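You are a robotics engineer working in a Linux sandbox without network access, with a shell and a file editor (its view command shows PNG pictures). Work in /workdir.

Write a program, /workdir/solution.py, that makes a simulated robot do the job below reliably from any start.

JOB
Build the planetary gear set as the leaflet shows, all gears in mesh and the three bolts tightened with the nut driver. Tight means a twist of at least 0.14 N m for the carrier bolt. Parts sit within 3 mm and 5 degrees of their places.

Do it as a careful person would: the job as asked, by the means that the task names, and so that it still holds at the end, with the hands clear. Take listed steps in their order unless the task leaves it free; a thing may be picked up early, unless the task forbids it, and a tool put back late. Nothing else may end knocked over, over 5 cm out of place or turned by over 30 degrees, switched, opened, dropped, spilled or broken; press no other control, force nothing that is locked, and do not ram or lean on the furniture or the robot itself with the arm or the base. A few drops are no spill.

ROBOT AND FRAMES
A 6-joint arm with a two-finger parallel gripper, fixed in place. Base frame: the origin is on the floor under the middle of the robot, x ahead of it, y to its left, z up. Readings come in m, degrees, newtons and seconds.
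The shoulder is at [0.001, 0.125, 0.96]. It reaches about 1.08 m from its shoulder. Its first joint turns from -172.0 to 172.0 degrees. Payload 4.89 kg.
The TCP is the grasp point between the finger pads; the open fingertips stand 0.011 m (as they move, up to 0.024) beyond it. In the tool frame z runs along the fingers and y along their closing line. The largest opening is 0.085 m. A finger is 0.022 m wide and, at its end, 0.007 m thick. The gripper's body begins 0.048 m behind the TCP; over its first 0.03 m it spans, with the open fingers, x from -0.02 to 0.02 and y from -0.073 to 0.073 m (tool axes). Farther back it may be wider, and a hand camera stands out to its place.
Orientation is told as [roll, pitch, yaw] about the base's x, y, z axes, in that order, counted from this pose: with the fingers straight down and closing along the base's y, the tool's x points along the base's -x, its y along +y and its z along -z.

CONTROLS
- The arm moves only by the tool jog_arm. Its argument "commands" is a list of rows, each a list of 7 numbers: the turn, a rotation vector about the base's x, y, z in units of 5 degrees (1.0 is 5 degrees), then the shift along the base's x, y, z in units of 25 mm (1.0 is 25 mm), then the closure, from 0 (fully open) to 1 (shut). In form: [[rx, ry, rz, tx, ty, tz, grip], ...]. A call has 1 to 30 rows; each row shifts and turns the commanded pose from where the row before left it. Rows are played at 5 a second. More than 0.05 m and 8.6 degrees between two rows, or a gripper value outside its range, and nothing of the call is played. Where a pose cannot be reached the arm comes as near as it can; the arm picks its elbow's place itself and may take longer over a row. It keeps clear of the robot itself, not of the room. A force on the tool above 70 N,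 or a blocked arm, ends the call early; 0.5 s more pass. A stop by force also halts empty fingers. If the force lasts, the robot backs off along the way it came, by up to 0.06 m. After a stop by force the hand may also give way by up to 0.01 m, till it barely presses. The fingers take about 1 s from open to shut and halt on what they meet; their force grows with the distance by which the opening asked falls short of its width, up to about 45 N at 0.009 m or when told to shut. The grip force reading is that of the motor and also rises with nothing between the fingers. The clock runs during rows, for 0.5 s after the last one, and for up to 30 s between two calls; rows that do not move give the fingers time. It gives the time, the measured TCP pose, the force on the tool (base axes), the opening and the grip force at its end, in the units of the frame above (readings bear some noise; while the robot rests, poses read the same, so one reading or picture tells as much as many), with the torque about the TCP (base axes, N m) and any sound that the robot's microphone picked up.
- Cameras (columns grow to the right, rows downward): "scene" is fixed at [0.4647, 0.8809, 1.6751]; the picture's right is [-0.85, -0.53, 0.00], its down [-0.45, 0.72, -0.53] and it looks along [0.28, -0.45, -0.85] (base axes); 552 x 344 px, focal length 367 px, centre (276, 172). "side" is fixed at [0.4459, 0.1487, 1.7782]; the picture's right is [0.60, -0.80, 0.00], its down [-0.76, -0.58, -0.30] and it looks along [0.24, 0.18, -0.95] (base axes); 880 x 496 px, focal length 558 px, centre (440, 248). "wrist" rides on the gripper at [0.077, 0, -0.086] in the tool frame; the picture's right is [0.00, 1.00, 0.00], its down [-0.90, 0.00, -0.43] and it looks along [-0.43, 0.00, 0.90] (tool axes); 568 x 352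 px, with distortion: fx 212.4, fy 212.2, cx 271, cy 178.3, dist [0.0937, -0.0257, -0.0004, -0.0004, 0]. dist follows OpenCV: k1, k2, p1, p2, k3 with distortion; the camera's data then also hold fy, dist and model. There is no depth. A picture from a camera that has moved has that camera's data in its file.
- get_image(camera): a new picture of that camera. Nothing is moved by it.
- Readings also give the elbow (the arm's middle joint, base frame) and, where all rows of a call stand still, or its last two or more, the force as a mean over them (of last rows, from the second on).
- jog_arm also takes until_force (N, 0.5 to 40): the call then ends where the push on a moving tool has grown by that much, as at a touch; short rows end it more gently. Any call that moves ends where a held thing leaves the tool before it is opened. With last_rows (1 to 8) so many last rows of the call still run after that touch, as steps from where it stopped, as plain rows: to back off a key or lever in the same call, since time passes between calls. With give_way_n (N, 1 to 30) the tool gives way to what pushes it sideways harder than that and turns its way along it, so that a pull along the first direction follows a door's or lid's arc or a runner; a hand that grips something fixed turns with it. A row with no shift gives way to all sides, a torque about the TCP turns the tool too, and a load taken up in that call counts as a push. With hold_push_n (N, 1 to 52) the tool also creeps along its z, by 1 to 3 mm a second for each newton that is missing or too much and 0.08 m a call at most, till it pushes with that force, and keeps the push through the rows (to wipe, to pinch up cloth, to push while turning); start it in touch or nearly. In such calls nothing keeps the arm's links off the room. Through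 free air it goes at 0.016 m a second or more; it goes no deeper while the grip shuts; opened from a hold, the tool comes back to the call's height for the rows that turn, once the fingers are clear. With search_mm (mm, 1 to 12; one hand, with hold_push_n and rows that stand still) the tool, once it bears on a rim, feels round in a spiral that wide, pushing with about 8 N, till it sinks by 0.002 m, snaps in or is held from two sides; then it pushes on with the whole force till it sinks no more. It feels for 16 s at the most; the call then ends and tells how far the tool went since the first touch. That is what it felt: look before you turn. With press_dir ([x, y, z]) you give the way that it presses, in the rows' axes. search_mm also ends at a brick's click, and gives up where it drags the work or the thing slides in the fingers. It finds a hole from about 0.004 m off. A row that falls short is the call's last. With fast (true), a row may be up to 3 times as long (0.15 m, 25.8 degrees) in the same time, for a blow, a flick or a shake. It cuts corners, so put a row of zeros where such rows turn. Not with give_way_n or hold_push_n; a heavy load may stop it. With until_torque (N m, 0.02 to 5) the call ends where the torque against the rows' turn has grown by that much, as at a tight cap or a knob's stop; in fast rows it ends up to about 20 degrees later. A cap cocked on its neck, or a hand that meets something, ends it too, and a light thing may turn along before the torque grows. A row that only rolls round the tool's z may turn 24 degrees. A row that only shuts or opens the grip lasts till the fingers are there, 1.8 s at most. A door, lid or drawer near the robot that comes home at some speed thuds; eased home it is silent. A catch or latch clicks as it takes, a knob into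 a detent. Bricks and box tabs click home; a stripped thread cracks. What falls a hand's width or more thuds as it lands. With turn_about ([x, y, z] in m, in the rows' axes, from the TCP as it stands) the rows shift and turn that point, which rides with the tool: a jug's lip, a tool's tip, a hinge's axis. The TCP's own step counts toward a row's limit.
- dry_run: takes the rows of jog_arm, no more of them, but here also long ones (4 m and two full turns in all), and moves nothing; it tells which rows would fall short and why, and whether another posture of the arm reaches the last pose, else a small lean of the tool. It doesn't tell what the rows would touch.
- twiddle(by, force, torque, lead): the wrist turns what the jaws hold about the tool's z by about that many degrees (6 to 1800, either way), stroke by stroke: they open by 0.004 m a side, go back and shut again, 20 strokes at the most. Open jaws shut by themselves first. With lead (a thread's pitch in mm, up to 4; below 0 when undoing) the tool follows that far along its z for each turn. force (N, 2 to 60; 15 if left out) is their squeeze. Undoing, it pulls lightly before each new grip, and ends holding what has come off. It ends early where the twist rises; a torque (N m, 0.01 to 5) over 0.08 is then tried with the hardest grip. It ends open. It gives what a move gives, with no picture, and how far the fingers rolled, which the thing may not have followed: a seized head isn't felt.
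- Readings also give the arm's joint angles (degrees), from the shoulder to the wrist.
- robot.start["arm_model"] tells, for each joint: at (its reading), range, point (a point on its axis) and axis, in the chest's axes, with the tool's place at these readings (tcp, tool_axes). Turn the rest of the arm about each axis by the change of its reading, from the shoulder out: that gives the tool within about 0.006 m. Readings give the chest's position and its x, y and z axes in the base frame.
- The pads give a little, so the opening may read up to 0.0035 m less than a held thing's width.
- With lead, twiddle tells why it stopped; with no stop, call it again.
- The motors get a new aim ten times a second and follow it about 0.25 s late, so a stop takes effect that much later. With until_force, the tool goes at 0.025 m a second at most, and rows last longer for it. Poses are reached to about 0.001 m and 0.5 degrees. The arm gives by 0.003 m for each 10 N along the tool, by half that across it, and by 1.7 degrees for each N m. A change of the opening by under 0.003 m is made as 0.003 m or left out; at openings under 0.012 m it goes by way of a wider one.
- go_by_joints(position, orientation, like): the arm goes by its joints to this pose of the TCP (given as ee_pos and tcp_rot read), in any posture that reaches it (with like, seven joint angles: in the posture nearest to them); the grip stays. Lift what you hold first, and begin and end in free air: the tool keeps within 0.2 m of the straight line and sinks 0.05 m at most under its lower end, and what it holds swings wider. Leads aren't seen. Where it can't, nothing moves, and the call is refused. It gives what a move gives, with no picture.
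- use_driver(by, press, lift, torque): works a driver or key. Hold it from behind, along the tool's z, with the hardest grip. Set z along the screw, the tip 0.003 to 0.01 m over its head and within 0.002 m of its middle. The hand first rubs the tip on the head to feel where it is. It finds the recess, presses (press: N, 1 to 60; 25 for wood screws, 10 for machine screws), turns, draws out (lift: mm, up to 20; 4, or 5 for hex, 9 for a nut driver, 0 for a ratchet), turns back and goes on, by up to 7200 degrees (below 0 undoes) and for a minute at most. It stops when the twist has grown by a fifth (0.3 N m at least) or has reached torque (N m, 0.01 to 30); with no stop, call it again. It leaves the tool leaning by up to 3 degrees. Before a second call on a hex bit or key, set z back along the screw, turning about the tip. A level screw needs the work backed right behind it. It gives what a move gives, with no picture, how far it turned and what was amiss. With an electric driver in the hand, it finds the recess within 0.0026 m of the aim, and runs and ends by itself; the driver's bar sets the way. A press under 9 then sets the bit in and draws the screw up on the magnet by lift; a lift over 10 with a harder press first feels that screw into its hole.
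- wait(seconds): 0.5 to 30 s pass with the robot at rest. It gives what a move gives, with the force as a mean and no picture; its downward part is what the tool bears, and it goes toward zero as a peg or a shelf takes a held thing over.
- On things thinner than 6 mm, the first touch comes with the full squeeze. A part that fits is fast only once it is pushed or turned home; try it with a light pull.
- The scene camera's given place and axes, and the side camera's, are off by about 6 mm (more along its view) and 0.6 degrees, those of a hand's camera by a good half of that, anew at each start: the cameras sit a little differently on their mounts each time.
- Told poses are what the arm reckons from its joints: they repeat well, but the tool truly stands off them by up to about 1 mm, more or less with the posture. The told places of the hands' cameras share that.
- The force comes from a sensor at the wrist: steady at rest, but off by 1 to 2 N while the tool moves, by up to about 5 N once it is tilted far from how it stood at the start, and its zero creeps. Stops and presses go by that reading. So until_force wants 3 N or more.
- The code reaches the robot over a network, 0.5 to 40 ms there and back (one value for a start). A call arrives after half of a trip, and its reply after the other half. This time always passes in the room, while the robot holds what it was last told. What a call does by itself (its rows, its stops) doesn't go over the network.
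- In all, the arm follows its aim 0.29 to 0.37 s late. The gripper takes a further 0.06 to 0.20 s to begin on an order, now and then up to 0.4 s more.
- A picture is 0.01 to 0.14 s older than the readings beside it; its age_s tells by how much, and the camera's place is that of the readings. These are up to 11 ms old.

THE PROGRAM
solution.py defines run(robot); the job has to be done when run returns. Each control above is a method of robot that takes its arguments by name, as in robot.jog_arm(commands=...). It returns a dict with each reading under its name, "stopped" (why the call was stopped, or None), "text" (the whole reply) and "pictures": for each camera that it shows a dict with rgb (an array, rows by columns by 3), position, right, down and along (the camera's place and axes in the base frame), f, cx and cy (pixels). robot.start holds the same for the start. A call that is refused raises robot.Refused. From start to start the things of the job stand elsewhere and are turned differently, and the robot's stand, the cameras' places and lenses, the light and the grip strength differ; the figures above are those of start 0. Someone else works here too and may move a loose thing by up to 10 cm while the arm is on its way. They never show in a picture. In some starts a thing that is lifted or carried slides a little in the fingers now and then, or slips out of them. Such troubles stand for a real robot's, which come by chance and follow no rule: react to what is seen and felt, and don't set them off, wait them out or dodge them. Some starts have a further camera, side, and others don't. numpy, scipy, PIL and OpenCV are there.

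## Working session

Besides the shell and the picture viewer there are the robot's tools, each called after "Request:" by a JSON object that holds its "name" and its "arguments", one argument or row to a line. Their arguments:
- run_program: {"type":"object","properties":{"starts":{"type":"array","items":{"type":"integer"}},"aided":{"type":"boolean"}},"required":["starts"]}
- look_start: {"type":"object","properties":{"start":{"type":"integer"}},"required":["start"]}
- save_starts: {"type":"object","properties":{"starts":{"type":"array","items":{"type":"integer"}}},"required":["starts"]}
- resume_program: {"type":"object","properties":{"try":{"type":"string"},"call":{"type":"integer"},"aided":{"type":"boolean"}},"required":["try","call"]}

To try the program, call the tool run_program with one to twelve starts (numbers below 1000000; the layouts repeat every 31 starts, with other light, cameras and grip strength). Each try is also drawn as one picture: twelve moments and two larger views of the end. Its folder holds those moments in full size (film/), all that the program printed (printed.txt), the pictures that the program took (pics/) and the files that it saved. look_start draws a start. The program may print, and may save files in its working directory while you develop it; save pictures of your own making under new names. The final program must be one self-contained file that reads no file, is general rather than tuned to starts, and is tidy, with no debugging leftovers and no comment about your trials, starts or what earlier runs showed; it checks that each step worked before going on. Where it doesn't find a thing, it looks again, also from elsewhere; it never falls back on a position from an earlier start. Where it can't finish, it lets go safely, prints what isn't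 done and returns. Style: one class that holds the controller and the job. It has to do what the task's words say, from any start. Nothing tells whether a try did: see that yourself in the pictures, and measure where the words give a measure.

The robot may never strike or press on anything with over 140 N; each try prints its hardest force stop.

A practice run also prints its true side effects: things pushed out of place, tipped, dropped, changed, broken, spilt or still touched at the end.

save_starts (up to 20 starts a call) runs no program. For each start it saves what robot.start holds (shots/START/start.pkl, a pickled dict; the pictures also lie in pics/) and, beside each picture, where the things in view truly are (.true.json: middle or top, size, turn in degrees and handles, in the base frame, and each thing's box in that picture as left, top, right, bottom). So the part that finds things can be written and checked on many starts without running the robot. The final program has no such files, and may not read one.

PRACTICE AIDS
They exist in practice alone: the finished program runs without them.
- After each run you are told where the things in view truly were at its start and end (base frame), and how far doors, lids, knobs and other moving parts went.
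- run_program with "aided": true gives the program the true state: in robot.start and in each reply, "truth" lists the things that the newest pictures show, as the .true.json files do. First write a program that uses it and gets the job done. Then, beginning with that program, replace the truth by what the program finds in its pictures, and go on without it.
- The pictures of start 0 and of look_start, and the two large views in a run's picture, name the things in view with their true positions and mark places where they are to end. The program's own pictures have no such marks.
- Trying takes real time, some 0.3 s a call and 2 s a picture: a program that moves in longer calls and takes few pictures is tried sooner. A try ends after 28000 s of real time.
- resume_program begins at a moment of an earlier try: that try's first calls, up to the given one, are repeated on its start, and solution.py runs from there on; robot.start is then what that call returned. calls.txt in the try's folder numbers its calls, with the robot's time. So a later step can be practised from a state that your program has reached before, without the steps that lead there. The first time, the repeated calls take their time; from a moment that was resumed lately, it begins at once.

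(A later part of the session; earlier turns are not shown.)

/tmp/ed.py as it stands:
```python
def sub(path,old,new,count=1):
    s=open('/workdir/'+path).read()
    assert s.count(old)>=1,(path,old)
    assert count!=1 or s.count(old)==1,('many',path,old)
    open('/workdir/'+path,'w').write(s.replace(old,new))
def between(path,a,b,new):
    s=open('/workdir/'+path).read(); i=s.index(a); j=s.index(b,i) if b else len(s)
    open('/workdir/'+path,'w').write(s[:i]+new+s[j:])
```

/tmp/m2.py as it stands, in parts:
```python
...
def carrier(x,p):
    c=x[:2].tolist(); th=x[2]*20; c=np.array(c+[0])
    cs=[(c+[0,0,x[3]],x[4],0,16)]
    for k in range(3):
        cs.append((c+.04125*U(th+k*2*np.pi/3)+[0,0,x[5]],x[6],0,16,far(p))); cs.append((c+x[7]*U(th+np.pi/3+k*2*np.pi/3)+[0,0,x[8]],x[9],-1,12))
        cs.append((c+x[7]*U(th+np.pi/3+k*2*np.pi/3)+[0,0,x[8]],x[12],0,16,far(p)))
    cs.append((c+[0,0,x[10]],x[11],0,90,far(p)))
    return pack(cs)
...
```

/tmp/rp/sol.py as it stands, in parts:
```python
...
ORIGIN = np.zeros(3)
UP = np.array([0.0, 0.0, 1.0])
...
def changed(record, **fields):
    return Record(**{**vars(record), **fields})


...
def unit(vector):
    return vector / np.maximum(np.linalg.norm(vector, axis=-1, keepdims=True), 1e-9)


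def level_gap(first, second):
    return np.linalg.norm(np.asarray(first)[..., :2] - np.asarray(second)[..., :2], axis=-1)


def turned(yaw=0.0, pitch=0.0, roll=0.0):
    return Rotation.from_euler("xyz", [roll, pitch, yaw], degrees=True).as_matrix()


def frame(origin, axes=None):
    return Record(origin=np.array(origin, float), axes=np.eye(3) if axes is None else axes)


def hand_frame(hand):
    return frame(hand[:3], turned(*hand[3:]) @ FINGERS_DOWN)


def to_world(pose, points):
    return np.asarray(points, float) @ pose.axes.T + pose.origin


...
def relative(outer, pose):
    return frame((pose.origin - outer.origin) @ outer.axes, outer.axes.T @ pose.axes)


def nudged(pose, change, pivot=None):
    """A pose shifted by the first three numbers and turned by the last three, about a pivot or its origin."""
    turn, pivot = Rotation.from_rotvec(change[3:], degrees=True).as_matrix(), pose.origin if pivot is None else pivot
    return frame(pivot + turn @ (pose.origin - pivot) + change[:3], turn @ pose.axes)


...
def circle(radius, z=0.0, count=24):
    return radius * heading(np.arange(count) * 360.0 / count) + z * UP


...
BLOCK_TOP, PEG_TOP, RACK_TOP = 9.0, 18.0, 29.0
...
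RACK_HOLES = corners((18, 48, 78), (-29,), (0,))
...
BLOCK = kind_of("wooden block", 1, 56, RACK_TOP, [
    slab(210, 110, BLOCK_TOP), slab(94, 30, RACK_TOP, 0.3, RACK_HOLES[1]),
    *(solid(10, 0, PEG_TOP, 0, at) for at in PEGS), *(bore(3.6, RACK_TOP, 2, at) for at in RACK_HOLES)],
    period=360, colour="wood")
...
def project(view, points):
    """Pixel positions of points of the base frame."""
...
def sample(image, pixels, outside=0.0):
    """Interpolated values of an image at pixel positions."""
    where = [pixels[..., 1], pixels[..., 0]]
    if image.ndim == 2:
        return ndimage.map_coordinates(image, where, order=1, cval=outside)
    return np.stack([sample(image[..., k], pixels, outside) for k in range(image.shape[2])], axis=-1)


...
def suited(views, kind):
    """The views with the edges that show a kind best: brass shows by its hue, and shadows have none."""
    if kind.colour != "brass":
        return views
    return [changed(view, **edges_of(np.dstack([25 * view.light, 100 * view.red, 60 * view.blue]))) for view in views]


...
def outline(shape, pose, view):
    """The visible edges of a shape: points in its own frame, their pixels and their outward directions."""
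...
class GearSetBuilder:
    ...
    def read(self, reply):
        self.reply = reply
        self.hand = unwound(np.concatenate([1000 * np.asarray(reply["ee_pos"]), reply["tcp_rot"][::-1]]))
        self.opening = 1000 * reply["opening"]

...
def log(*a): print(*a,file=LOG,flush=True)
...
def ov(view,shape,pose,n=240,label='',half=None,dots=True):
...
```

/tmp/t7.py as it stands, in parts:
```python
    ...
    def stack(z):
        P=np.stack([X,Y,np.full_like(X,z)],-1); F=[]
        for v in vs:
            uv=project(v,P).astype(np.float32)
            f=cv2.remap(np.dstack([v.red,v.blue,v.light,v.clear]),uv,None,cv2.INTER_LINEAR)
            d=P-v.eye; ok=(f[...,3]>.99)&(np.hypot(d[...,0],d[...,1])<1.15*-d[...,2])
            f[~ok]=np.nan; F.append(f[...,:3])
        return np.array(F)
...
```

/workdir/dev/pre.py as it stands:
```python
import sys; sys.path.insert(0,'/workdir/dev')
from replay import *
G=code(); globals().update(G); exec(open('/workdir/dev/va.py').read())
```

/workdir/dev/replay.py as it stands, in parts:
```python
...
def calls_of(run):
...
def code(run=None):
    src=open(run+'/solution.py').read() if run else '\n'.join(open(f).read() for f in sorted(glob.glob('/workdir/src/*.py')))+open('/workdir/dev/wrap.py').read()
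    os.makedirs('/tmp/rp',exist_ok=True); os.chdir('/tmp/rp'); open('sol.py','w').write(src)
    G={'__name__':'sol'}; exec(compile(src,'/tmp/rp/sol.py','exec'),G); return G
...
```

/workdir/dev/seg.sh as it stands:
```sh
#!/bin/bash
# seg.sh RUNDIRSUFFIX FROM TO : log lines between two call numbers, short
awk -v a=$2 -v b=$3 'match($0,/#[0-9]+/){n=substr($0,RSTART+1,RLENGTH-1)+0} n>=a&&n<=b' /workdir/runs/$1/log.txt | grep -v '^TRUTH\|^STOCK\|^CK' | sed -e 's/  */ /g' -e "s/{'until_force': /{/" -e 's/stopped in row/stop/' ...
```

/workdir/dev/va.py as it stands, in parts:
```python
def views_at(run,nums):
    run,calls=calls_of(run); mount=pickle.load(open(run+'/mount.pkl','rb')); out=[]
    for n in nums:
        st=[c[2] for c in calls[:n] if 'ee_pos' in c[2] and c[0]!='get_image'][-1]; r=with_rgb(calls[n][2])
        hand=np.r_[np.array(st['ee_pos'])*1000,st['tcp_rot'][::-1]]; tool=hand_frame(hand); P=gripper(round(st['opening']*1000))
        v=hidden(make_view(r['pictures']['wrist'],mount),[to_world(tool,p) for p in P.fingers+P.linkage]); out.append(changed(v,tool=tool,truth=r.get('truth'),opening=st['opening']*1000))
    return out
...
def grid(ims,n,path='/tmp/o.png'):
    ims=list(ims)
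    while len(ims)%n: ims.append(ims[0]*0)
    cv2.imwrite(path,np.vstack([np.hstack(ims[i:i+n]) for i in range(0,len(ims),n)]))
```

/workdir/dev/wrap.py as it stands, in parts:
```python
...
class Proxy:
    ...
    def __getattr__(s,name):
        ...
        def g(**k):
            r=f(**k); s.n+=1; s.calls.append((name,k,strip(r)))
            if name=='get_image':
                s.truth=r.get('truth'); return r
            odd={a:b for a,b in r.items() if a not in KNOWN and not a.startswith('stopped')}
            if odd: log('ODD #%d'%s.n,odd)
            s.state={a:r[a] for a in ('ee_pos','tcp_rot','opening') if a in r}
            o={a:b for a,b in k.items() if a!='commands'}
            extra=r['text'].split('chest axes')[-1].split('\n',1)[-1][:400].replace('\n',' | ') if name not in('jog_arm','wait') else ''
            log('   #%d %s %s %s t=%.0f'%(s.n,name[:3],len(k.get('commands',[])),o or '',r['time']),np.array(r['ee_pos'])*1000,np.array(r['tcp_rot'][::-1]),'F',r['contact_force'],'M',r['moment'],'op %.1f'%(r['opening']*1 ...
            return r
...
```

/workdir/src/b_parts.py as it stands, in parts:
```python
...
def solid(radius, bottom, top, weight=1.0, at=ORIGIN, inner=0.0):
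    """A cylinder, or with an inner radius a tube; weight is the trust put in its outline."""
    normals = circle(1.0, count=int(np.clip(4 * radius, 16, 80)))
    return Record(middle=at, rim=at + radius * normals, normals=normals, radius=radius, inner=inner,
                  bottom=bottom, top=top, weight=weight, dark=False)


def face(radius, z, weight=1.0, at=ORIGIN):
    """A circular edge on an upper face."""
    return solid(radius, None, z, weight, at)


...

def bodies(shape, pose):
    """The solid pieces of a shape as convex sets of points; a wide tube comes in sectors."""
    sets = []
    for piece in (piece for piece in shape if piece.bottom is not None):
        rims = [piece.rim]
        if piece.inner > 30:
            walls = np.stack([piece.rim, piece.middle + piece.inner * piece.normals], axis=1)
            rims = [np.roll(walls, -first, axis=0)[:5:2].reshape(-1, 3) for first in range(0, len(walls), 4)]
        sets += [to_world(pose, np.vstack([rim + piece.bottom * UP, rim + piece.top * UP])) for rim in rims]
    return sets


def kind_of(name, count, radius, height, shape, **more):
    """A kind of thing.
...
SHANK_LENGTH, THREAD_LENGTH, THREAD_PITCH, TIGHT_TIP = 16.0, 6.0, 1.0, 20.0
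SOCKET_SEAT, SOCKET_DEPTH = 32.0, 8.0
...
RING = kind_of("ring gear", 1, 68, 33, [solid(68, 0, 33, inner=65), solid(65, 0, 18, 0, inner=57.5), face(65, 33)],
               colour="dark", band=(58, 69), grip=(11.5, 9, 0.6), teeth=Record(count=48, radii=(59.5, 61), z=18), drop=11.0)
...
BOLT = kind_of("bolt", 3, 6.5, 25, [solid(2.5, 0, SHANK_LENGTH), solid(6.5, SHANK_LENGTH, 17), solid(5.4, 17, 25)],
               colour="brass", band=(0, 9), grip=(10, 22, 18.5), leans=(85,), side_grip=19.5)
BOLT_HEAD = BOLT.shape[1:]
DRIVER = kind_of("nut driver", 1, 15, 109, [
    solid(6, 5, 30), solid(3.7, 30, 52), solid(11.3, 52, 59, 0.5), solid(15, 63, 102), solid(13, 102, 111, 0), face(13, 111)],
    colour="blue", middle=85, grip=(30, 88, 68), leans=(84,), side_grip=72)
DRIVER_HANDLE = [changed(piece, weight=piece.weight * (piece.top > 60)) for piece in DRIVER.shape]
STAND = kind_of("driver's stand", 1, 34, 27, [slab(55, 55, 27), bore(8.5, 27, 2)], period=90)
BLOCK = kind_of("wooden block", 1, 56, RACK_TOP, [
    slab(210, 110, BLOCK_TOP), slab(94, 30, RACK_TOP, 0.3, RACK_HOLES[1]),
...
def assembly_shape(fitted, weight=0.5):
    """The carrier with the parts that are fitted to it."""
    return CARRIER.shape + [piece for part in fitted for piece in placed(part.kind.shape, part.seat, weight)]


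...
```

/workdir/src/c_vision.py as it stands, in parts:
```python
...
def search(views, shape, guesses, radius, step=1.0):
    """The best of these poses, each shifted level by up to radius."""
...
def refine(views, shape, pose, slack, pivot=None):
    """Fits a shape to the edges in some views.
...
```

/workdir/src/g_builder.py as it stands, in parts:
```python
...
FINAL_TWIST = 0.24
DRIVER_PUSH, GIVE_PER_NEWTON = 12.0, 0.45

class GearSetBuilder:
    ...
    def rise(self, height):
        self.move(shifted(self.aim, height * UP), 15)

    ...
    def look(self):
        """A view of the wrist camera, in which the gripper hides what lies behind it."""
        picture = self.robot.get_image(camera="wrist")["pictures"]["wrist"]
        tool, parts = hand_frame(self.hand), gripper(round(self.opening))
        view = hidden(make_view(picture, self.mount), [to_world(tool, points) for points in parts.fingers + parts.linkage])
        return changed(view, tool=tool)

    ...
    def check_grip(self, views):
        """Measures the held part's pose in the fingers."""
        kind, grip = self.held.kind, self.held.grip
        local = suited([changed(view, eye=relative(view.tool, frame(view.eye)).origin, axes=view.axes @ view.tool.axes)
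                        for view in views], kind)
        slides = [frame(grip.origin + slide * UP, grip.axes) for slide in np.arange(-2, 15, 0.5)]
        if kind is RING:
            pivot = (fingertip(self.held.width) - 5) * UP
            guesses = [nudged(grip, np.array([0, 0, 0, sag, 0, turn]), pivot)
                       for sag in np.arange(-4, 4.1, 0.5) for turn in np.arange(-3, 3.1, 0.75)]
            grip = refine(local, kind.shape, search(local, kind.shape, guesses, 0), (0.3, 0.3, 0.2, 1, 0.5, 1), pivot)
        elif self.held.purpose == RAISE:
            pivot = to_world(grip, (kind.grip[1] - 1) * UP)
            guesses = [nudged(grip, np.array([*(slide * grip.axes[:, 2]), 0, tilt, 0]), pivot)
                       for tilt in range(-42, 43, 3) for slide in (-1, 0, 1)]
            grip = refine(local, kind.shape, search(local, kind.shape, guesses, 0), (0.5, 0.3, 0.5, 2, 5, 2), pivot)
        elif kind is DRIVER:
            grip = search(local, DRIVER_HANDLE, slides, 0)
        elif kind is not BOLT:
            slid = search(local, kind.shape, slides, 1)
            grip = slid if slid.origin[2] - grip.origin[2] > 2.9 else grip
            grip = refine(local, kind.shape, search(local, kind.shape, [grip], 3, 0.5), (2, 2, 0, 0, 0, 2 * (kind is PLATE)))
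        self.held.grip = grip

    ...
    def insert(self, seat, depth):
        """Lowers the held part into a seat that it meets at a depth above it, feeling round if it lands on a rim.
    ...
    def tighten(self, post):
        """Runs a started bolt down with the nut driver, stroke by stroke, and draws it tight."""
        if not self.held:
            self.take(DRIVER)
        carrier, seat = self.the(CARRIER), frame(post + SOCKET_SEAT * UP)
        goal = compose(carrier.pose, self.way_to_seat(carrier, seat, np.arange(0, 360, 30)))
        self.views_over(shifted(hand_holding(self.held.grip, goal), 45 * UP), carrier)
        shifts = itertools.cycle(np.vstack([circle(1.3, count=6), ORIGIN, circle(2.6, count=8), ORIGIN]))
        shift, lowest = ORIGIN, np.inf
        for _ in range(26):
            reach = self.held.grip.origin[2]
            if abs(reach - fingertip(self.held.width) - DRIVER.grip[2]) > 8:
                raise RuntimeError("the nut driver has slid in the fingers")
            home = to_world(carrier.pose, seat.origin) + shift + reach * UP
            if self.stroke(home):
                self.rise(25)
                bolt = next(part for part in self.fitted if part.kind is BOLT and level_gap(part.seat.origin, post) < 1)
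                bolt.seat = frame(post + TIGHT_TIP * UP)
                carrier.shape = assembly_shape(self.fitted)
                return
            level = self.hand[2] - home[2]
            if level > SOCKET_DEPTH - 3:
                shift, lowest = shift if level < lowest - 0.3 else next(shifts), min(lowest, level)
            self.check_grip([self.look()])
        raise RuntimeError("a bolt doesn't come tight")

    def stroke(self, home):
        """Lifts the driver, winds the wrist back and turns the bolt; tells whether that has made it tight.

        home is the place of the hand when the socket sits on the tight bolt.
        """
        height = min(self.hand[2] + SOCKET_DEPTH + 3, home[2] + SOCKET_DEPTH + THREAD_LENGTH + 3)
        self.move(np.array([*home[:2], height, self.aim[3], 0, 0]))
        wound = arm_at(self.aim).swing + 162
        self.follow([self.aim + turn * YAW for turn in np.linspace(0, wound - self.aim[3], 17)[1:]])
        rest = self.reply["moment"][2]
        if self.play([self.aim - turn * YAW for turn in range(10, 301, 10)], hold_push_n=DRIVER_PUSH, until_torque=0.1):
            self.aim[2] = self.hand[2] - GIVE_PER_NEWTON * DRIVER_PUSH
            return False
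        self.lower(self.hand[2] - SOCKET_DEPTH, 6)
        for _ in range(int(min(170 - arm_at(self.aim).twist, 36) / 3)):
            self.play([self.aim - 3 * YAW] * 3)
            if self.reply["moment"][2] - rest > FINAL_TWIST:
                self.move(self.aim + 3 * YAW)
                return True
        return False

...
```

```bash
cd /workdir; cat > /tmp/e5.py <<'EOF'
import sys; sys.path.insert(0,'/workdir/dev')
from ed import *
B,V,S,R,GR,G='src/b_parts.py','src/c_vision.py','src/d_survey.py','src/e_robot.py','src/f_grasps.py','src/g_builder.py'
between(B,'DRIVER = kind_of(','STAND = kind_of(','''DRIVER = kind_of("nut driver", 1, 15, 109, [
    solid(6, 5, 30), solid(3.7, 30, 52), solid(10.5, 55.3, 59, 0.5), solid(15, 63, 102), solid(12.7, 102, 110, 0), face(12.7, 110)],
    colour="blue", middle=85, grip=(30, 88, 68), leans=(84,), side_grip=72)
DRIVER_HANDLE = weighted(DRIVER.shape, (0, 0, 0, 1, 0, 1))
DRIVER_ENDS = weighted(DRIVER.shape, (0, 0, 2, 0, 0, 1))
''')
sub(B,'def bodies(','''def weighted(shape, weights):
    return [changed(piece, weight=weight) for piece, weight in zip(shape, weights)]


def bodies(''')
sub(G,'''            grip = search(local, DRIVER_HANDLE, slides, 0)
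''','''            local, pivot = [changed(view, clear=np.ones_like(view.clear)) for view in local[-1:]], 10 * UP
            straight = Rotation.align_vectors([-UP], [grip.axes[:, 2]])[0].as_matrix() @ grip.axes
            guesses = [nudged(frame((DRIVER_REACH + slide) * UP, straight), np.array([0, 0, 0, 0, tilt, 0]), pivot)
                       for slide in range(-14, 17) for tilt in np.arange(-12, 12.1, 1.5)]
            grip = refine(local, DRIVER_ENDS, search(local, DRIVER_ENDS, guesses, 0), (0, 0, 3, 0, 3, 0), pivot)
''')
sub(G,'''        slides = [frame(grip.origin + slide * UP, grip.axes) for slide in np.arange(-2, 15, 0.5)]
        if kind is RING''','''        if kind is RING''')
sub(G,'''            slid = search(local, kind.shape, slides, 1)
''','''            slid = search(local, kind.shape, [frame(grip.origin + slide * UP, grip.axes) for slide in np.arange(-2, 15, 0.5)], 1)
''')
sub(G,'''DRIVER_PUSH, GIVE''','''DRIVER_REACH = 91.0
DRIVER_PUSH, GIVE''')
between(G,'        shift, lowest = ORIGIN, np.inf\n','    def stroke','''        shift, lowest, misses = ORIGIN, np.inf, 0
        for _ in range(26):
            socket = self.held.grip.origin
            if abs(socket[2] - DRIVER_REACH) > 9 or misses > 1 and abs(socket[0]) > 2.5 or misses > 9:
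                raise RuntimeError("the nut driver has shifted in the fingers")
            home = to_world(carrier.pose, seat.origin) + shift + socket[2] * UP
            if self.stroke(home):
                self.rise(25)
                bolt = next(part for part in self.fitted if part.kind is BOLT and level_gap(part.seat.origin, post) < 1)
                bolt.seat = frame(post + TIGHT_TIP * UP)
                carrier.shape = assembly_shape(self.fitted)
                return
            level = self.hand[2] - home[2]
            if level < SOCKET_DEPTH - 3 or level < lowest - 0.3:
                misses = 0
            else:
                shift, misses = next(shifts) if misses else shift, misses + 1
            if level > SOCKET_DEPTH - 3:
                lowest = min(lowest, level)
            self.check_grip([self.look()])
        raise RuntimeError("a bolt doesn't come tight")

''')
EOF
python3 /tmp/e5.py; cat > /tmp/f.sh <<'EOF'
grep -v '^   #' /workdir/runs/$1/log.txt | awk -v a=$2 -v b=$3 'match($0,/#[0-9]+/){n=substr($0,RSTART+1,RLENGTH-1)+0} n>=a&&n<=b' | grep -v '^TRUTH\|^STOCK\|^CK' | sed -e 's/  */ /g' -e 's/real.*//' -e 's/MEASURE/M/' -e 's/RuntimeError//' | cut -c1-${4:-150}
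EOF
chmod +x /tmp/f.sh; cp /tmp/f.sh dev/key.sh; dev/key.sh 026_start16 335 760 | grep -v 'wooden\|carrier'; echo; dev/key.sh 026_start2 335 352;  echo; dev/key.sh 026_start13 362 376; echo; dev/key.sh 026_start8 362 372
```

```text
M #345 bolt 0.61 [445.72 467.36 745.27] moved [-1.08 -0.02 -2.37] lean 77.4 spin -60.7 TRUE d=[-24.28 -35.64 -0.73] tilt 76 
PICK #345 bolt raise cost 102.2 [458.23 445.53 764.23 -60.18 60. 0. ] 22
GRIP #351 bolt [ 3.31 -0.39 41.34] change [ 2.72 -0.38 -2.04] [ 0.78 8.67 -0.32] score 0.67 TRUE d=[-24.56 -36.73 15.78] tilt 76 
GRIP #355 bolt [ 3.36 -0.45 41.22] change [ 0.05 -0.07 -0.12] [0. 0.33 0. ] score 0.66 TRUE d=[ 32.42 137.42 57.2 ] tilt 76 
GRIP #360 bolt [ 8.3 -0.92 39.37] change [ 4.94 -0.47 -1.85] [ 0.72 14.22 -0.45] score 0.52 TRUE d=[ 31.01 135.64 37.67] tilt 76 
GRIP #364 bolt [ 2.92 -0.36 41.32] change [-5.37 0.56 1.94] [ -1.05 -14.56 0.67] score 0.60 TRUE d=[ 33.67 141.16 39.14] tilt 76 
GRIP #368 bolt [ 3.63 -1.21 41.1 ] change [ 0.71 -0.85 -0.22] [ 1.58 1.83 -0.81] score 0.50 TRUE d=[ 30.5 135.53 38.1 ] tilt 76 
GRIP #372 bolt [-0.97 -0.77 42.9 ] change [-4.6 0.44 1.8 ] [ -1.01 -13.51 0.38] score 0.45 TRUE d=[ 34.13 142.21 38.67] tilt 76 
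GRIP #376 bolt [ 3.19 -0.89 41.34] change [ 4.16 -0.11 -1.56] [ 0.11 12.17 -0.03] score 0.53 TRUE d=[ 29.43 133.28 38.59] tilt 76 
GRIP #380 bolt [ 3.9 -0.67 41.16] change [ 0.71 0.22 -0.18] [-0.54 1.66 0.29] score 0.52 TRUE d=[ 31.98 139.22 38.32] tilt 76 
GRIP #385 bolt [ 8.66 -0.71 39.16] change [ 4.76 -0.04 -2. ] [ 0.03 14.24 -0.02] score 0.51 TRUE d=[ 29.31 134.49 37.83] tilt 76 
INSERT #385 bolt lowerings 7 left 14.9
TROUBLE #385 ("the bolt doesn't go into its seat") in ['fit', 'bring_to_seat', 'take', 'put_down', 'stand_in_rack', 'insert', 'insert']
M #431 bolt 0.51 [491.03 423.8 745.32] moved [-0.81 1.99 -1.3 ] lean 75.1 spin 150.7 TRUE d=[ 21.03 -79.2 -0.68] tilt 76 
PICK #431 bolt raise cost 102.3 [467.71 432.91 764.8 158.65 60. 0. ] 22
GRIP #437 bolt [-2.59 0.41 43.64] change [-1.35 0.34 0.46] [-0.72 -4.05 0.18] score 0.56 TRUE d=[ 21.04 -79.22 13.76] tilt 76 
GRIP #441 bolt [-13.36 0.22 42.94] change [-10.77 -0.18 -0.71] [ 0.41 -29.84 0.03] score 0.50 TRUE d=[ 33.74 140.45 58.85] tilt 76 
GRIP #446 bolt [-1.89 0.75 44.3 ] change [11.47 0.53 1.37] [-1.05 32.75 -0.1 ] score 0.46 TRUE d=[ 27.03 133.6 38.9 ] tilt 76 
INSERT #446 bolt lowerings 1 left 13.8
TROUBLE #446 ("the bolt doesn't go into its seat") in ['fit', 'bring_to_seat', 'take', 'put_down', 'stand_in_rack', 'insert', 'insert']
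M #492 bolt 0.59 [615.58 233.41 745.69] moved [-1.04 0.86 -2.13] lean 82.6 spin -104.8 TRUE d=[ 145.58 -269.59 -0.31] tilt 76 
PICK #492 bolt raise cost 102.7 [ 605.89 209.96 763.45 -112.46 60. 0. ] 22
GRIP #498 bolt [ 2.13 -0.75 41.98] change [ 0.31 -0.56 -1.08] [ 1.21 1.75 -0.53] score 0.67 TRUE d=[ 146.09 -270.68 14.92] tilt 76 
GRIP #502 bolt [ 2.96 -0.73 41.5 ] change [ 0.83 0.02 -0.48] [-0.12 2.56 0.06] score 0.66 TRUE d=[ 29.85 136.83 57.65] tilt 76 
INSERT #506 bolt lowerings 1 left -1.4
M #513 bolt 0.43 [500.71 640.16 765.19] moved [1.04 0.61 0. ] lean 0.0 spin 60.3 TRUE d=[ 30.71 137.16 19.19] tilt 76 
PICK #513 bolt fit cost 0.1 [500.71 640.16 795.23 60.27 0. 0. ] 22
GRIP #522 bolt [ 0.46 -0. 43.1 ] change [0. 0. 0.] [0. 0. 0.] score 0.41 TRUE d=[ 159.68 -107.22 67.2 ] tilt 76 
INSERT #524 bolt lowerings 1 left 0.0
SITS #527 bolt True 0.45 gap 0.7 
CONFIRM #527 bolt 13 TRUE d=[ 160.09 -107.25 32.19] tilt 76 
M #534 bolt 0.52 [468.71 501.27 745.79] moved [-1.28 -1.04 -0.58] lean 72.8 spin -72.6 TRUE d=[-1.29 -1.73 -0.21] tilt 76 
PICK #534 bolt raise cost 102.4 [477.92 478.15 765.78 -68.28 60. 0. ] 22
TROUBLE #540 ('the fingers missed the bolt') in ['fit', 'bring_to_seat', 'take', 'pick', 'pick']
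M #581 bolt 0.63 [551.32 463.26 746.5 ] moved [-0.04 1.11 -0.15] lean 69.0 spin 156.7 TRUE d=[ 35.32 -66.74 -0.5 ] tilt 102 
PICK #581 bolt raise cost 102.2 [529.02 473.64 767.32 155.03 60. 0. ] 22
GRIP #587 bolt [-3.13 0.25 43.09] change [ 1.25 0.31 -1.11] [-0.73 3.66 0.14] score 0.58 TRUE d=[ 34.68 -66.48 14.99] tilt 102 
GRIP #591 bolt [-3.26 1.34 42.08] change [-0.13 1.08 -1.02] [-2.5 0.43 0.55] score 0.59 TRUE d=[-16.04 110.26 56.88] tilt 102 
INSERT #594 bolt lowerings 1 left -1.2
M #601 bolt 0.41 [501.11 640.49 765.19] moved [1.39 0.73 0. ] lean 0.0 spin 60.4 TRUE d=[-14.89 110.49 18.19] tilt 102 
PICK #601 bolt fit cost 0.1 [501.11 640.49 795.23 60.38 0. 0. ] 22
GRIP #610 bolt [ 0.41 -0.08 42.91] change [0. 0. 0.] [0. 0. 0.] score 0.37 TRUE d=[ 169.59 -181. 66.2 ] tilt 102 
INSERT #612 bolt lowerings 1 left 0.1
SITS #615 bolt True 0.44 gap 0.5 
CONFIRM #615 bolt 14 TRUE d=[ 169.63 -180.86 31.19] tilt 102 
M #620 bolt 0.47 [516.4 529.48 745.88] moved [-0.96 -0.74 -1.72] lean 85.2 spin 1.3 TRUE d=[ 0.4 -0.52 -1.12] tilt 102 
PICK #620 bolt move cost 262.7 [516.4 529.48 764.02 86.7 0. 0. ] 37
M #634 bolt 0.50 [509.28 480.34 746.39] moved [-0.72 0.34 0.52] lean 92.6 spin 80.2 TRUE d=[-0.72 -1.66 -0.61] tilt 100 
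PICK #634 bolt raise cost 102.8 [507.2 455.03 761.96 -94.7 60. 0. ] 22
GRIP #640 bolt [ 9.46 0.08 38.57] change [ 3.02 0.13 -1.25] [-0.39 9.19 0.31] score 0.65 TRUE d=[-0.52 -0.98 0.15] tilt 100 
TROUBLE #641 ('the bolt slipped out of the fingers') in ['fit', 'bring_to_seat', 'take', 'put_down', 'stand_in_rack', 'views_over', 'look_from', 'trav
M #684 bolt 0.53 [436.52 512.06 746.06] moved [-1.66 -0.44 -1.27] lean 87.8 spin -50.1 TRUE d=[-1.48 -1.94 -0.94] tilt 102 
PICK #684 bolt raise cost 101.8 [456.26 495.95 762.6 -39.23 60. 0. ] 22
TROUBLE #690 ('the fingers missed the bolt') in ['fit', 'bring_to_seat', 'take', 'pick', 'pick']
M #733 bolt 0.40 [436.13 534.03 746.01] moved [-1.13 -1.65 -0.96] lean 87.1 spin 18.6 TRUE d=[ 0.13 -0.97 -0.99] tilt 102 
PICK #733 bolt move cost 220.6 [450.82 536.95 765.3 26.27 0. 0. ] 22
M #747 bolt 0.62 [483.54 483.59 745.64] moved [-6.46 3.59 -0.37] lean 82.0 spin -76.4 TRUE d=[-0.46 -1.41 -1.36] tilt 96 
PICK #747 bolt raise cost 102.5 [489.09 458.85 763.55 -77.34 60. 0. ] 22
GRIP #753 bolt [ 4.23 0.43 40.01] change [ 2.94 0.32 -2.78] [-0.56 10.63 0.3 ] score 0.66 TRUE d=[ 0.13 -2.05 0.26] tilt 96 
GRIP #757 bolt [ 3.3 0.07 40.51] change [-0.93 -0.35 0.5 ] [ 0.57 -2.63 -0.34] score 0.53 TRUE d=[ 0.24 -1.82 0.76] tilt 3 

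M #336 bolt 0.61 [580.95 138.53 746.6 ] moved [ 0.95 -1.47 0.27] lean 84.2 spin -133.8 TRUE d=[ 45.95 -256.47 -0.4 ] tilt 90 
PICK #336 bolt raise cost 103.0 [ 563.45 120.1 763.99 -133.53 60. 0. ] 22
GRIP #342 bolt [ 3.65 -0.56 40.94] change [ 1.86 -0.52 -1.04] [ 1.07 6.06 -0.56] score 0.66 TRUE d=[ 45.74 -256.29 14.81] tilt 90 
GRIP #346 bolt [ 1.29 -0.8 40.97] change [-2.36 -0.24 0.03] [ 0.56 -5.57 -0.3 ] score 0.61 TRUE d=[96.32 -1.22 58.48] tilt 90 
M #346 wooden block 0.77 [665.24 468.37 754.99] moved [-0.01 -0.27 0.25] lean 0.0 spin -94.6 
GRIP #350 bolt [ 7.83 -0.85 37.06] change [ 6.53 -0.06 -3.91] [ 0.01 21.9 -0.01] score 0.60 TRUE d=[92.91 -4.4 37.54] tilt 90 
INSERT #350 bolt lowerings 1 left 17.2
TROUBLE #350 ("the bolt doesn't go into its seat") in ['fit', 'bring_to_seat', 'take', 'put_down', 'stand_in_rack', 'insert', 'insert']

M #368 bolt 0.57 [688.32 522.25 744.85] moved [-1.68 2.25 0.3 ] lean 72.1 spin 34.6 TRUE d=[-183.68 121.25 -2.15] tilt 90 
PICK #368 bolt move cost 200.0 [701.48 533.22 768.91 39.81 0. 0. ] 22
TROUBLE #374 ('the fingers missed the bolt') in ['fit', 'bring_to_seat', 'take', 'pick', 'pick']

SITS #363 bolt True 0.40 gap 0.8 
CONFIRM #363 bolt 13 TRUE d=[156.11 -38.2 32.78] tilt 76 
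TROUBLE #371 ('the bolt is not where it was seen') in ['fit', 'bring_to_seat', 'take', 'approach', 'measure', 'measure']
```

```bash
cd /workdir; cat > /tmp/t1.py <<'EOF'
exec(open('/workdir/dev/pre.py').read())
ims=[]
for run,nums in (('026_start16',(351,353,355,360,364,372,385,437,439,441,446)),('026_start2',(342,346,350))):
    for n,v in zip(nums,views_at(run,nums)):
        c=project(v,to_world(v.tool,[[0,0,28.]]))[0]; half=42; k=230/2/half
        M=np.array([[1/k,0,c[0]-half],[0,1/k,c[1]-half]])
        a=cv2.warpAffine(v.image[:,:,::-1].copy(),M,(230,230),flags=cv2.INTER_CUBIC|cv2.WARP_INVERSE_MAP)
        a=(255*(np.clip(a,0,255)/255.)**0.8).astype(np.uint8); cv2.putText(a,str(n),(3,12),0,.5,(0,255,255),1); ims.append(a)
grid(ims,7)
EOF
python3 /tmp/t1.py; dev/seg.sh 026_start16 355 372 120 | grep -v GRIP; dev/seg.sh 026_start16 534 539 120;  dev/seg.sh 026_start16 684 689 120; dev/seg.sh 026_start13 368 373 120
```

```text
MEASURE #355 wooden block 0.78 [533.36 653.52 754.19] moved [-0.91 0.13 -0.43] lean 0.0 spin -99.7 
 #356 2 [494.6 627.9 810.2] [ 59.9 -26.5 1.2] F [0.9, 1.2, 0.2] M [-0.15, 0.06, 0.0] op 10.0 37.0 
 #357 2 [494.3 627.3 810.3] [ 59.8 -26.5 1.1] F [0.9, 1.2, -0.1] M [-0.14, 0.06, 0.01] op 10.0 36.9 
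 #358 11 {4} [494.6 627.1 805.6] [ 59.9 -26.5 1.2] F [1.3, 1.8, -0.3] M [-0.21, 0.1, 0.0] op 10.0 37.1 stop 8: FORCE 
 #359 2 [494.4 627.2 810.5] [ 59.9 -26.5 1.1] F [1.1, 0.9, 0.0] M [-0.1, 0.09, 0.0] op 10.0 36.9 
 #361 3 [493.6 625.3 807. ] [ 59.2 -40.7 2.2] F [1.8, 1.4, -0.1] M [-0.12, 0.11, 0.06] op 10.0 36.8 
 #362 11 {4} [493.6 625.3 803.6] [ 59.2 -40.7 2.2] F [1.7, 1.7, 0.9] M [-0.1, 0.09, 0.05] op 10.0 36.9 stop 7: FORCE 
 #363 2 [493.4 625.2 806.3] [ 59.2 -40.6 2.2] F [1.5, 1.4, -0.3] M [-0.1, 0.07, 0.03] op 10.0 37.0 
 #365 3 [492.9 625.6 810.1] [ 60.2 -26.3 0.5] F [0.8, 1.3, 0.0] M [-0.16, 0.05, -0.02] op 10.0 37.0 
 #366 11 {4} [493.7 625.7 806.9] [ 60.2 -26.6 0.5] F [1.4, 1.3, 0.0] M [-0.13, 0.08, 0.01] op 10.0 36.4 stop 7: FORCE 
 #367 2 [492.5 625.5 810.1] [ 60.2 -26.2 0.5] F [0.9, 1.5, 0.0] M [-0.18, 0.07, -0.02] op 10.0 36.8 
 #369 2 [495.7 629.2 809.7] [ 59.3 -27.8 2.6] F [0.9, 1.1, -0.2] M [-0.12, 0.05, 0.0] op 10.0 37.0 
 #370 11 {4} [495.7 629.3 807.7] [ 59.3 -27.9 2.6] F [1.2, 0.9, 0.5] M [-0.03, 0.03, 0.02] op 10.0 37.1 stop 6: FORCE 
 #371 2 [495.7 629.3 810. ] [ 59.3 -27.8 2.6] F [1.0, 1.1, -0.1] M [-0.11, 0.07, 0.0] op 10.0 36.5 
MEASURE #534 bolt 0.52 [468.71 501.27 745.79] moved [-1.28 -1.04 -0.58] lean 72.8 spin -72.6 TRUE d=[-1.29 -1.73 -0.21] 
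PICK #534 bolt raise cost 102.4 [477.92 478.15 765.78 -68.28 60. 0. ] 22
 #535 1 [477.1 479.2 811.7] [-72.1 60.1 0.2] F [1.5, -1.2, -1.4] M [0.29, 0.09, 0.13] op 21.6 0.1 
 #536 2 [478.1 478.2 812.5] [-68.1 60.2 0.2] F [1.3, -1.8, -1.6] M [0.36, 0.1, 0.07] op 21.6 0.1 
 #537 16 {5.0} [477.9 478.3 765.8] [-68.2 60.1 0.2] F [1.0, -1.9, -1.4] M [0.35, 0.06, 0.05] op 21.6 0.1 
 #538 1 [477.9 478.3 765.8] [-68.2 60.1 0.2] F [1.1, -1.9, -1.4] M [0.34, 0.07, 0.05] op 0.0 29.8 stop 1: the held thing
 #539 1 [477.9 478.3 765.8] [-68.2 60.1 0.2] F [1.0, -2.1, -1.4] M [0.35, 0.06, 0.04] op 21.9 0.1 
MEASURE #684 bolt 0.53 [436.52 512.06 746.06] moved [-1.66 -0.44 -1.27] lean 87.8 spin -50.1 TRUE d=[-1.48 -1.94 -0.94] 
PICK #684 bolt raise cost 101.8 [456.26 495.95 762.6 -39.23 60. 0. ] 22
 #685 1 [455.6 494.3 810.2] [-45.4 60.1 0.9] F [0.3, -3.4, -1.8] M [0.44, 0.12, -0.23] op 21.9 0.1 
 #686 2 [456.1 495.7 810.1] [-39.4 59.9 -0.2] F [0.2, -3.9, -1.7] M [0.45, 0.13, -0.31] op 21.9 0.1 
 #687 16 {5.0} [456.5 495.7 762.4] [-39.4 59.9 -0.2] F [0.3, -3.4, -1.6] M [0.4, 0.12, -0.24] op 21.9 0.0 
 #688 1 [456.4 495.7 762.4] [-39.4 59.9 -0.2] F [0.1, -3.7, -1.8] M [0.44, 0.13, -0.3] op 0.0 29.4 
 #689 1 [456.5 495.7 762.4] [-39.4 59.9 -0.2] F [0.4, -3.9, -1.7] M [0.44, 0.14, -0.29] op 21.9 0.0 
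MEASURE #368 bolt 0.57 [688.32 522.25 744.85] moved [-1.68 2.25 0.3 ] lean 72.1 spin 34.6 TRUE d=[-183.68 121.25 -2.15] 
PICK #368 bolt move cost 200.0 [701.48 533.22 768.91 39.81 0. 0. ] 22
 #369 1 [703.2 531.2 813.4] [39.9 0. -0.1] F [0.2, 0.4, 0.2] M [-0.05, 0.02, -0.02] op 21.8 0.1 
 #370 2 [701.1 533.6 813.3] [39.9 0. -0.1] F [-0.1, -0.2, -0.1] M [0.05, -0.02, -0.01] op 21.8 0.0 
 #371 15 {5.0} [701.1 533.8 769.5] [39.9 0.1 -0.1] F [-0.2, 0.3, 0.1] M [-0.01, -0.03, -0.01] op 21.8 0.1 
 #372 1 [702.1 534.3 774.1] [39.9 -0.1 -0.1] F [0.5, 1.4, 7.7] M [-0.05, 0.05, -0.07] op 0.0 24.9 
 #373 1 [702.1 534.2 774.3] [39.9 0.1 -0.1] F [-0.2, 0.5, 0.1] M [-0.04, -0.04, -0.03] op 22.1 0.2 
```

View /tmp/o.png

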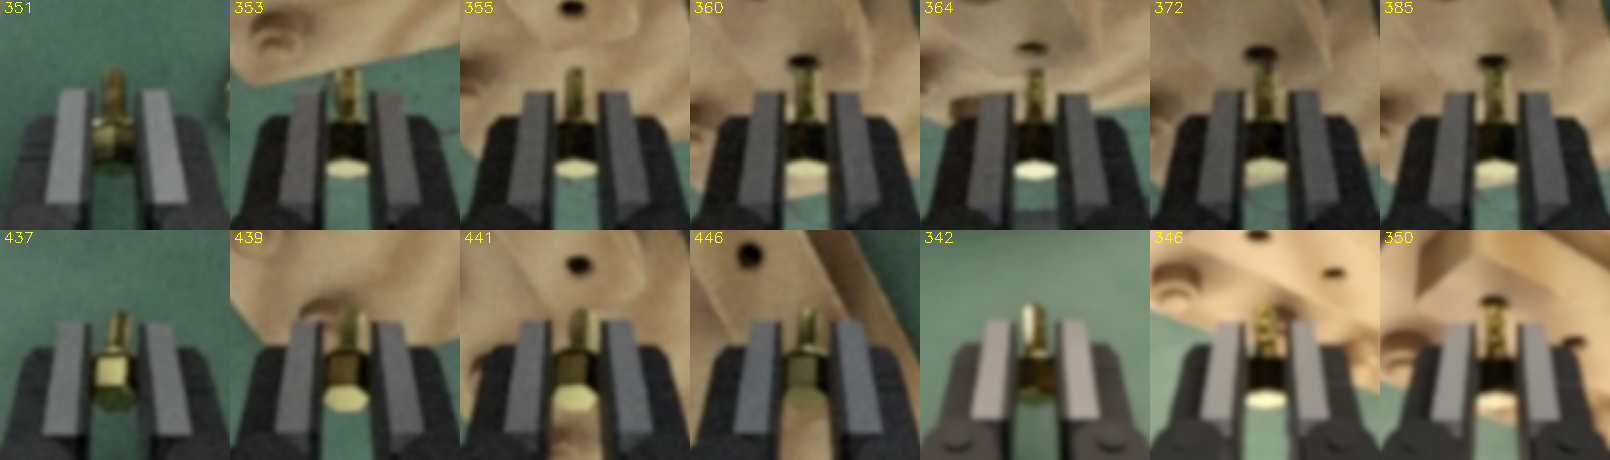

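```bash
cd /workdir; cat > /tmp/t1.py <<'EOF'
exec(open('/workdir/dev/pre.py').read())
ims=[]
run='026_start16'
block=frame([533.36,653.52,739.69],turned(-99.7))
nums=(353,355,360,364,368,372)
for n,v in zip(nums,views_at(run,nums)):
    c=project(v,to_world(v.tool,[[0,0,38.]]))[0]; half=50; N=500; k=N/2/half
    M=np.array([[1/k,0,c[0]-half],[0,1/k,c[1]-half]])
    a=cv2.warpAffine(v.image[:,:,::-1].copy(),M,(N,N),flags=cv2.INTER_CUBIC|cv2.WARP_INVERSE_MAP)
    a=(255*(np.clip(a,0,255)/255.)**0.8).astype(np.uint8); cv2.putText(a,str(n),(3,12),0,.5,(0,255,255),1)
    e=outline(BLOCK.shape,block,v)
    for q in e.pixels: cv2.circle(a,tuple(np.round((q-c+half)*k).astype(int)),1,(255,0,255),-1)
    tip=to_world(v.tool,[3.36,-.45,41.2]); print(n,tip,[ (relative(block,frame(tip)).origin-h) for h in RACK_HOLES if level_gap(relative(block,frame(tip)).origin,h)<16])
    cv2.circle(a,tuple(np.round((project(v,tip)-c+half)*k).astype(int)),3,(0,0,255),-1)
    ims.append(a)
grid(ims,3)
EOF
python3 /tmp/t1.py
```

```text
353 [531.39 692.32 801.12] []
355 [502.41 640.31 790.72] [array([ 0.23,  0.72, 51.03])]
360 [501.82 640.67 772.13] [array([-0.02,  0.07, 32.44])]
364 [504.85 646.61 772.84] [array([-6.39,  2.06, 33.15])]
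368 [500.12 638.62 771.65] [array([ 2.28, -1.25, 31.96])]
372 [502.77 643.98 772.01] [array([-3.44,  0.45, 32.32])]
```

View /tmp/o.png

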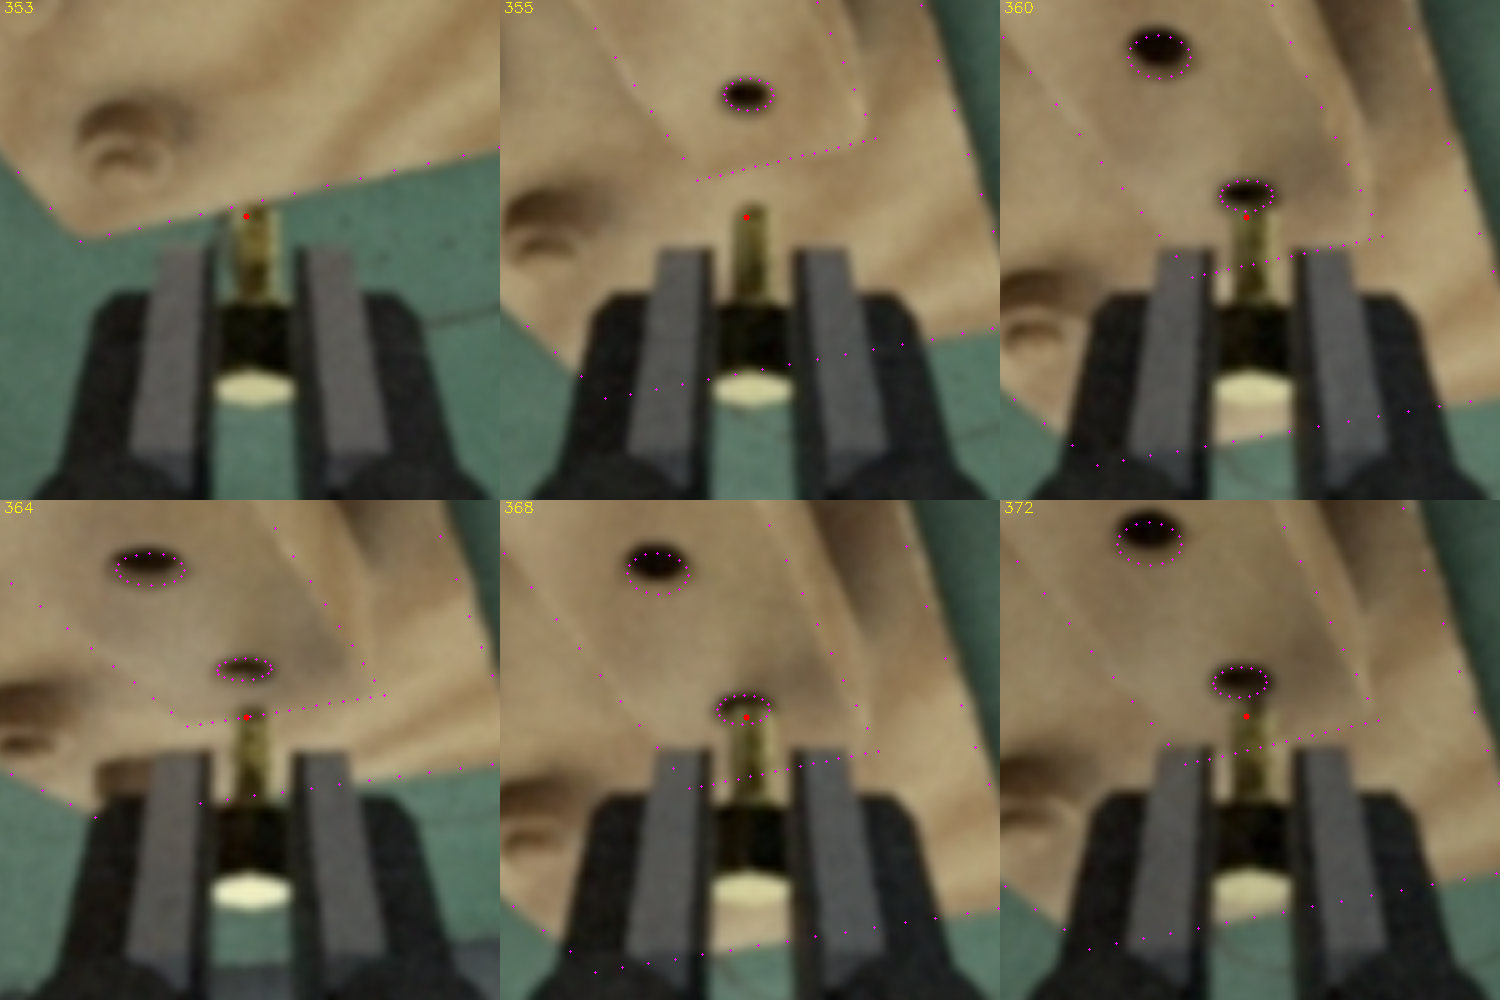

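```bash
cd /workdir; cat > /tmp/t1.py <<'EOF'
exec(open('/workdir/dev/pre.py').read())
import re
def arr(s): return np.array(s.replace('[','').replace(']','').split(),float)
for run in ['026_start%d'%s for s in (2,3,8,10,12,13,16)]:
    L=open('/workdir/runs/'+run+'/log.txt').read().split('\n'); r,calls=calls_of(run)
    raised=False
    for l in L:
        if l.startswith('PICK'): raised=' bolt raise' in l; grips=[]; touches=[]
        if not raised: continue
        if l.startswith('GRIP'): grips.append(arr(re.search(r'bolt (\[.*?\])',l).group(1)))
        if 'wooden block' in l and l.startswith('MEASURE'):
            m=arr(re.search(r'(\[.*?\])',l).group(1)); block=frame(m-14.5*UP,turned(float(re.search(r'spin (\S+)',l).group(1))))
        if "'until_force': 4}" in l and len(grips)>1:
            a=re.findall(r'(\[.*?\])',l); touches.append((np.r_[arr(a[0]),arr(a[1])],'FORCE' in l))
        if l.startswith('INSERT'):
            g=grips[0]; ray=unit(g-[77,0,-86]); out=[]
            for h,hit in touches:
                t=hand_frame(h); tip=to_world(t,g); loc=relative(block,frame(tip)).origin; hole=min(RACK_HOLES,key=lambda x:level_gap(x,loc))
                d=(to_world(block,hole)-tip)@turned(h[3]); dz=loc[2]-RACK_TOP
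                wr=t.axes@ray; corr=(-dz/wr[2]*wr)@turned(h[3])
                out.append('%s(%.1f,%.1f|dz %.1f c %.1f)'%('x' if dz>-4 else 'OK',-d[0],-d[1],dz,corr[0]) if dz>-4 else 'OK(%.1f,%.1f)'%(-d[0],-d[1]))
            print(run[4:],l.split()[1],'g0',g,'g1',grips[1]-g,' '.join(out)); raised=False
EOF
python3 /tmp/t1.py
```

```text
start2 #350 g0 [ 3.65 -0.56 40.94] g1 [-2.36 -0.24  0.03] x(-2.2,-0.2|dz -2.4 c -3.4)
start2 #413 g0 [ 1.55  0.35 43.33] g1 [-2.51  0.32  1.74] OK(-2.3,-0.5)
start2 #452 g0 [ 4.75 -0.38 39.76] g1 [-2.32  0.17  0.07] OK(-2.2,0.1)
start2 #490 g0 [ 9.65  0.28 38.06] g1 [-0.09  0.37 -1.87] OK(0.8,-1.1)
start3 #321 g0 [ 3.61 -0.25 40.52] g1 [-1.14  0.5   0.13] OK(-0.6,-0.3)
start3 #374 g0 [ 2.99  0.32 40.91] g1 [ 0.21 -0.56  0.08] OK(-0.0,0.3)
start3 #441 g0 [ 0.8  -0.86 42.13] g1 [ 2.98  0.13 -3.24] x(4.4,0.5|dz -1.8 c -4.0) x(11.0,0.7|dz 1.3 c 7.2) OK(3.1,0.6)
start8 #342 g0 [ 2.94  0.28 41.13] g1 [ 0.02  0.04 -0.06] OK(0.3,-0.1)
start8 #428 g0 [ 4.37 -0.46 41.55] g1 [ 0.09 -0.97 -0.39] OK(0.7,0.5)
start8 #468 g0 [ 4.14  0.78 41.08] g1 [-0.86 -0.15  0.33] OK(-1.1,-0.0)
start10 #374 g0 [ 2.85  0.05 40.83] g1 [-1.07 -0.41 -0.54] OK(-0.4,0.5)
start10 #413 g0 [ 2.29  0.3  41.49] g1 [ 0.72 -0.28 -0.52] OK(1.2,0.4)
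start10 #479 g0 [ 8.66 -0.33 37.95] g1 [ 0.15 -0.31  0.86] x(-0.7,0.1|dz -0.7 c -1.8) x(2.3,0.5|dz 0.3 c 0.9) x(-1.4,0.9|dz 0.1 c 0.3) x(5.2,0.3|dz 1.4 c 6.0) x(-2.0,0.5|dz 0.4 c 1.3) x(1.2,0.7|dz -0.1 c -0.3) OK(-0.7,1.3)
start12 #363 g0 [ 2.13  0.29 40.78] g1 [ 0.    0.28 -1.21] OK(1.0,-0.1)
start12 #417 g0 [ 4.74  0.22 39.97] g1 [-1.1  -0.18 -0.23] OK(-0.1,0.5)
start12 #465 g0 [10.04 -0.98 36.18] g1 [-2.09 -0.82  2.89] x(-3.0,0.7|dz 0.1 c 0.3) OK(-2.3,0.4)
start13 #322 g0 [ 9.59  0.44 36.7 ] g1 [-1.4  -0.3   2.03] OK(-2.2,0.2)
start13 #472 g0 [ 8.37 -0.11 37.79] g1 [-2.88  0.34  2.1 ] x(-3.2,-0.7|dz -0.9 c -1.9) x(-1.8,-0.4|dz -0.5 c -1.1) x(-4.7,-0.6|dz -1.0 c -2.1) x(-1.2,-0.4|dz 1.5 c 2.8) x(-5.8,-0.6|dz -1.1 c -2.4) x(-3.6,0.4|dz 0.5 c 0.9) x(-5.8,0.6|dz -0.6 c -1.2) OK(-5.0,-1.5)
start13 #524 g0 [ 4.19  0.56 41.22] g1 [-0.83 -0.05 -0.54] OK(-0.5,-0.1)
start16 #385 g0 [ 3.31 -0.39 41.34] g1 [ 0.05 -0.06 -0.12] x(0.2,-0.1|dz -1.6 c -2.4) x(7.1,0.3|dz 1.4 c 4.1) x(-1.4,-0.5|dz -0.2 c -0.4) x(3.6,0.9|dz 0.9 c 1.5) x(-7.7,-0.1|dz 1.7 c 1.6) x(1.3,1.0|dz -0.1 c -0.1) x(-0.3,0.6|dz -1.3 c -2.0)
start16 #446 g0 [-2.59  0.41 43.64] g1 [-10.77  -0.19  -0.7 ] x(-10.6,0.0|dz -0.7 c -0.2)
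start16 #506 g0 [ 2.13 -0.75 41.98] g1 [ 0.83  0.02 -0.48] OK(1.4,-0.5)
start16 #594 g0 [-3.13  0.25 43.09] g1 [-0.13  1.09 -1.01] OK(0.5,-1.6)
start16 #761 g0 [ 4.23  0.43 40.01] g1 [-0.93 -0.36  0.5 ] OK(-0.9,0.0)
```

```bash
cd /workdir; cat > /tmp/t1.py <<'EOF'
exec(open('/workdir/dev/pre.py').read())
import re
def arr(s): return np.array(s.replace('[','').replace(']','').split(),float)
ims=[]
for run,n in (('026_start16',534),('026_start16',684),('026_start13',368)):
    L=open('/workdir/runs/'+run+'/log.txt').read()
    l=re.search(r'MEASURE #%d bolt.*'%n,L).group(0); m=arr(re.search(r'(\[.*?\])',l).group(1)); lean=float(re.search(r'lean (\S+)',l).group(1)); spin=float(re.search(r'spin (\S+)',l).group(1))
    if lean>90: spin+=180
    ax=turned(spin,lean); pose=frame(m-12.5*ax[:,2],ax)
    r,calls=calls_of(run); nums=[i for i in range(n-5,n+1) if calls[i][0]=='get_image'][-3:]
    for v in views_at(run,nums): ims.append(ov(v,BOLT.shape,pose,n=230,label=str(n),half=26))
    for v in views_at(run,nums): ims.append(ov(v,BOLT.shape,pose,n=230,label=str(n),half=26,dots=False))
grid(ims,6)
# shank radius from first in-hand views
for run in ['026_start%d'%s for s in (2,3,8,10,12,13,16)]:
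    L=open('/workdir/runs/'+run+'/log.txt').read()
    out=[]
    for m in re.finditer(r'PICK #\d+ bolt raise.*?\nGRIP #(\d+) bolt',L,re.S):
        v=views_at(run,[int(m.group(1))])[0]; v=suited([v],BOLT)[0]
        c=project(v,to_world(v.tool,[[3,0,35.],[3,1,35]])); s=c[1,0]-c[0,0]
        t=np.arange(-9,9.01,.1); prof=sample(v.image,c[0]+np.stack([t,0*t],1)); g=np.linalg.norm(prof[8:]-prof[:-8],axis=1); t=t[4:-4]
        a=t[(t<-1)][g[t<-1].argmax()]; b=t[t>1][g[t>1].argmax()]; out.append((b-a)/s/2)
    print(run,np.array(out))
EOF
python3 /tmp/t1.py
```

```text
026_start2 [1.34 1.79 1.26 2.46]
026_start3 [2.65 1.36 2.65]
026_start8 [1.86 2.29 2.66]
026_start10 [2.02 2.36 2.33]
026_start12 [2.7  2.36 2.67]
026_start13 [2.01 2.01 1.7 ]
026_start16 [2.29 2.25 2.29 1.92 2.61 2.61]
```

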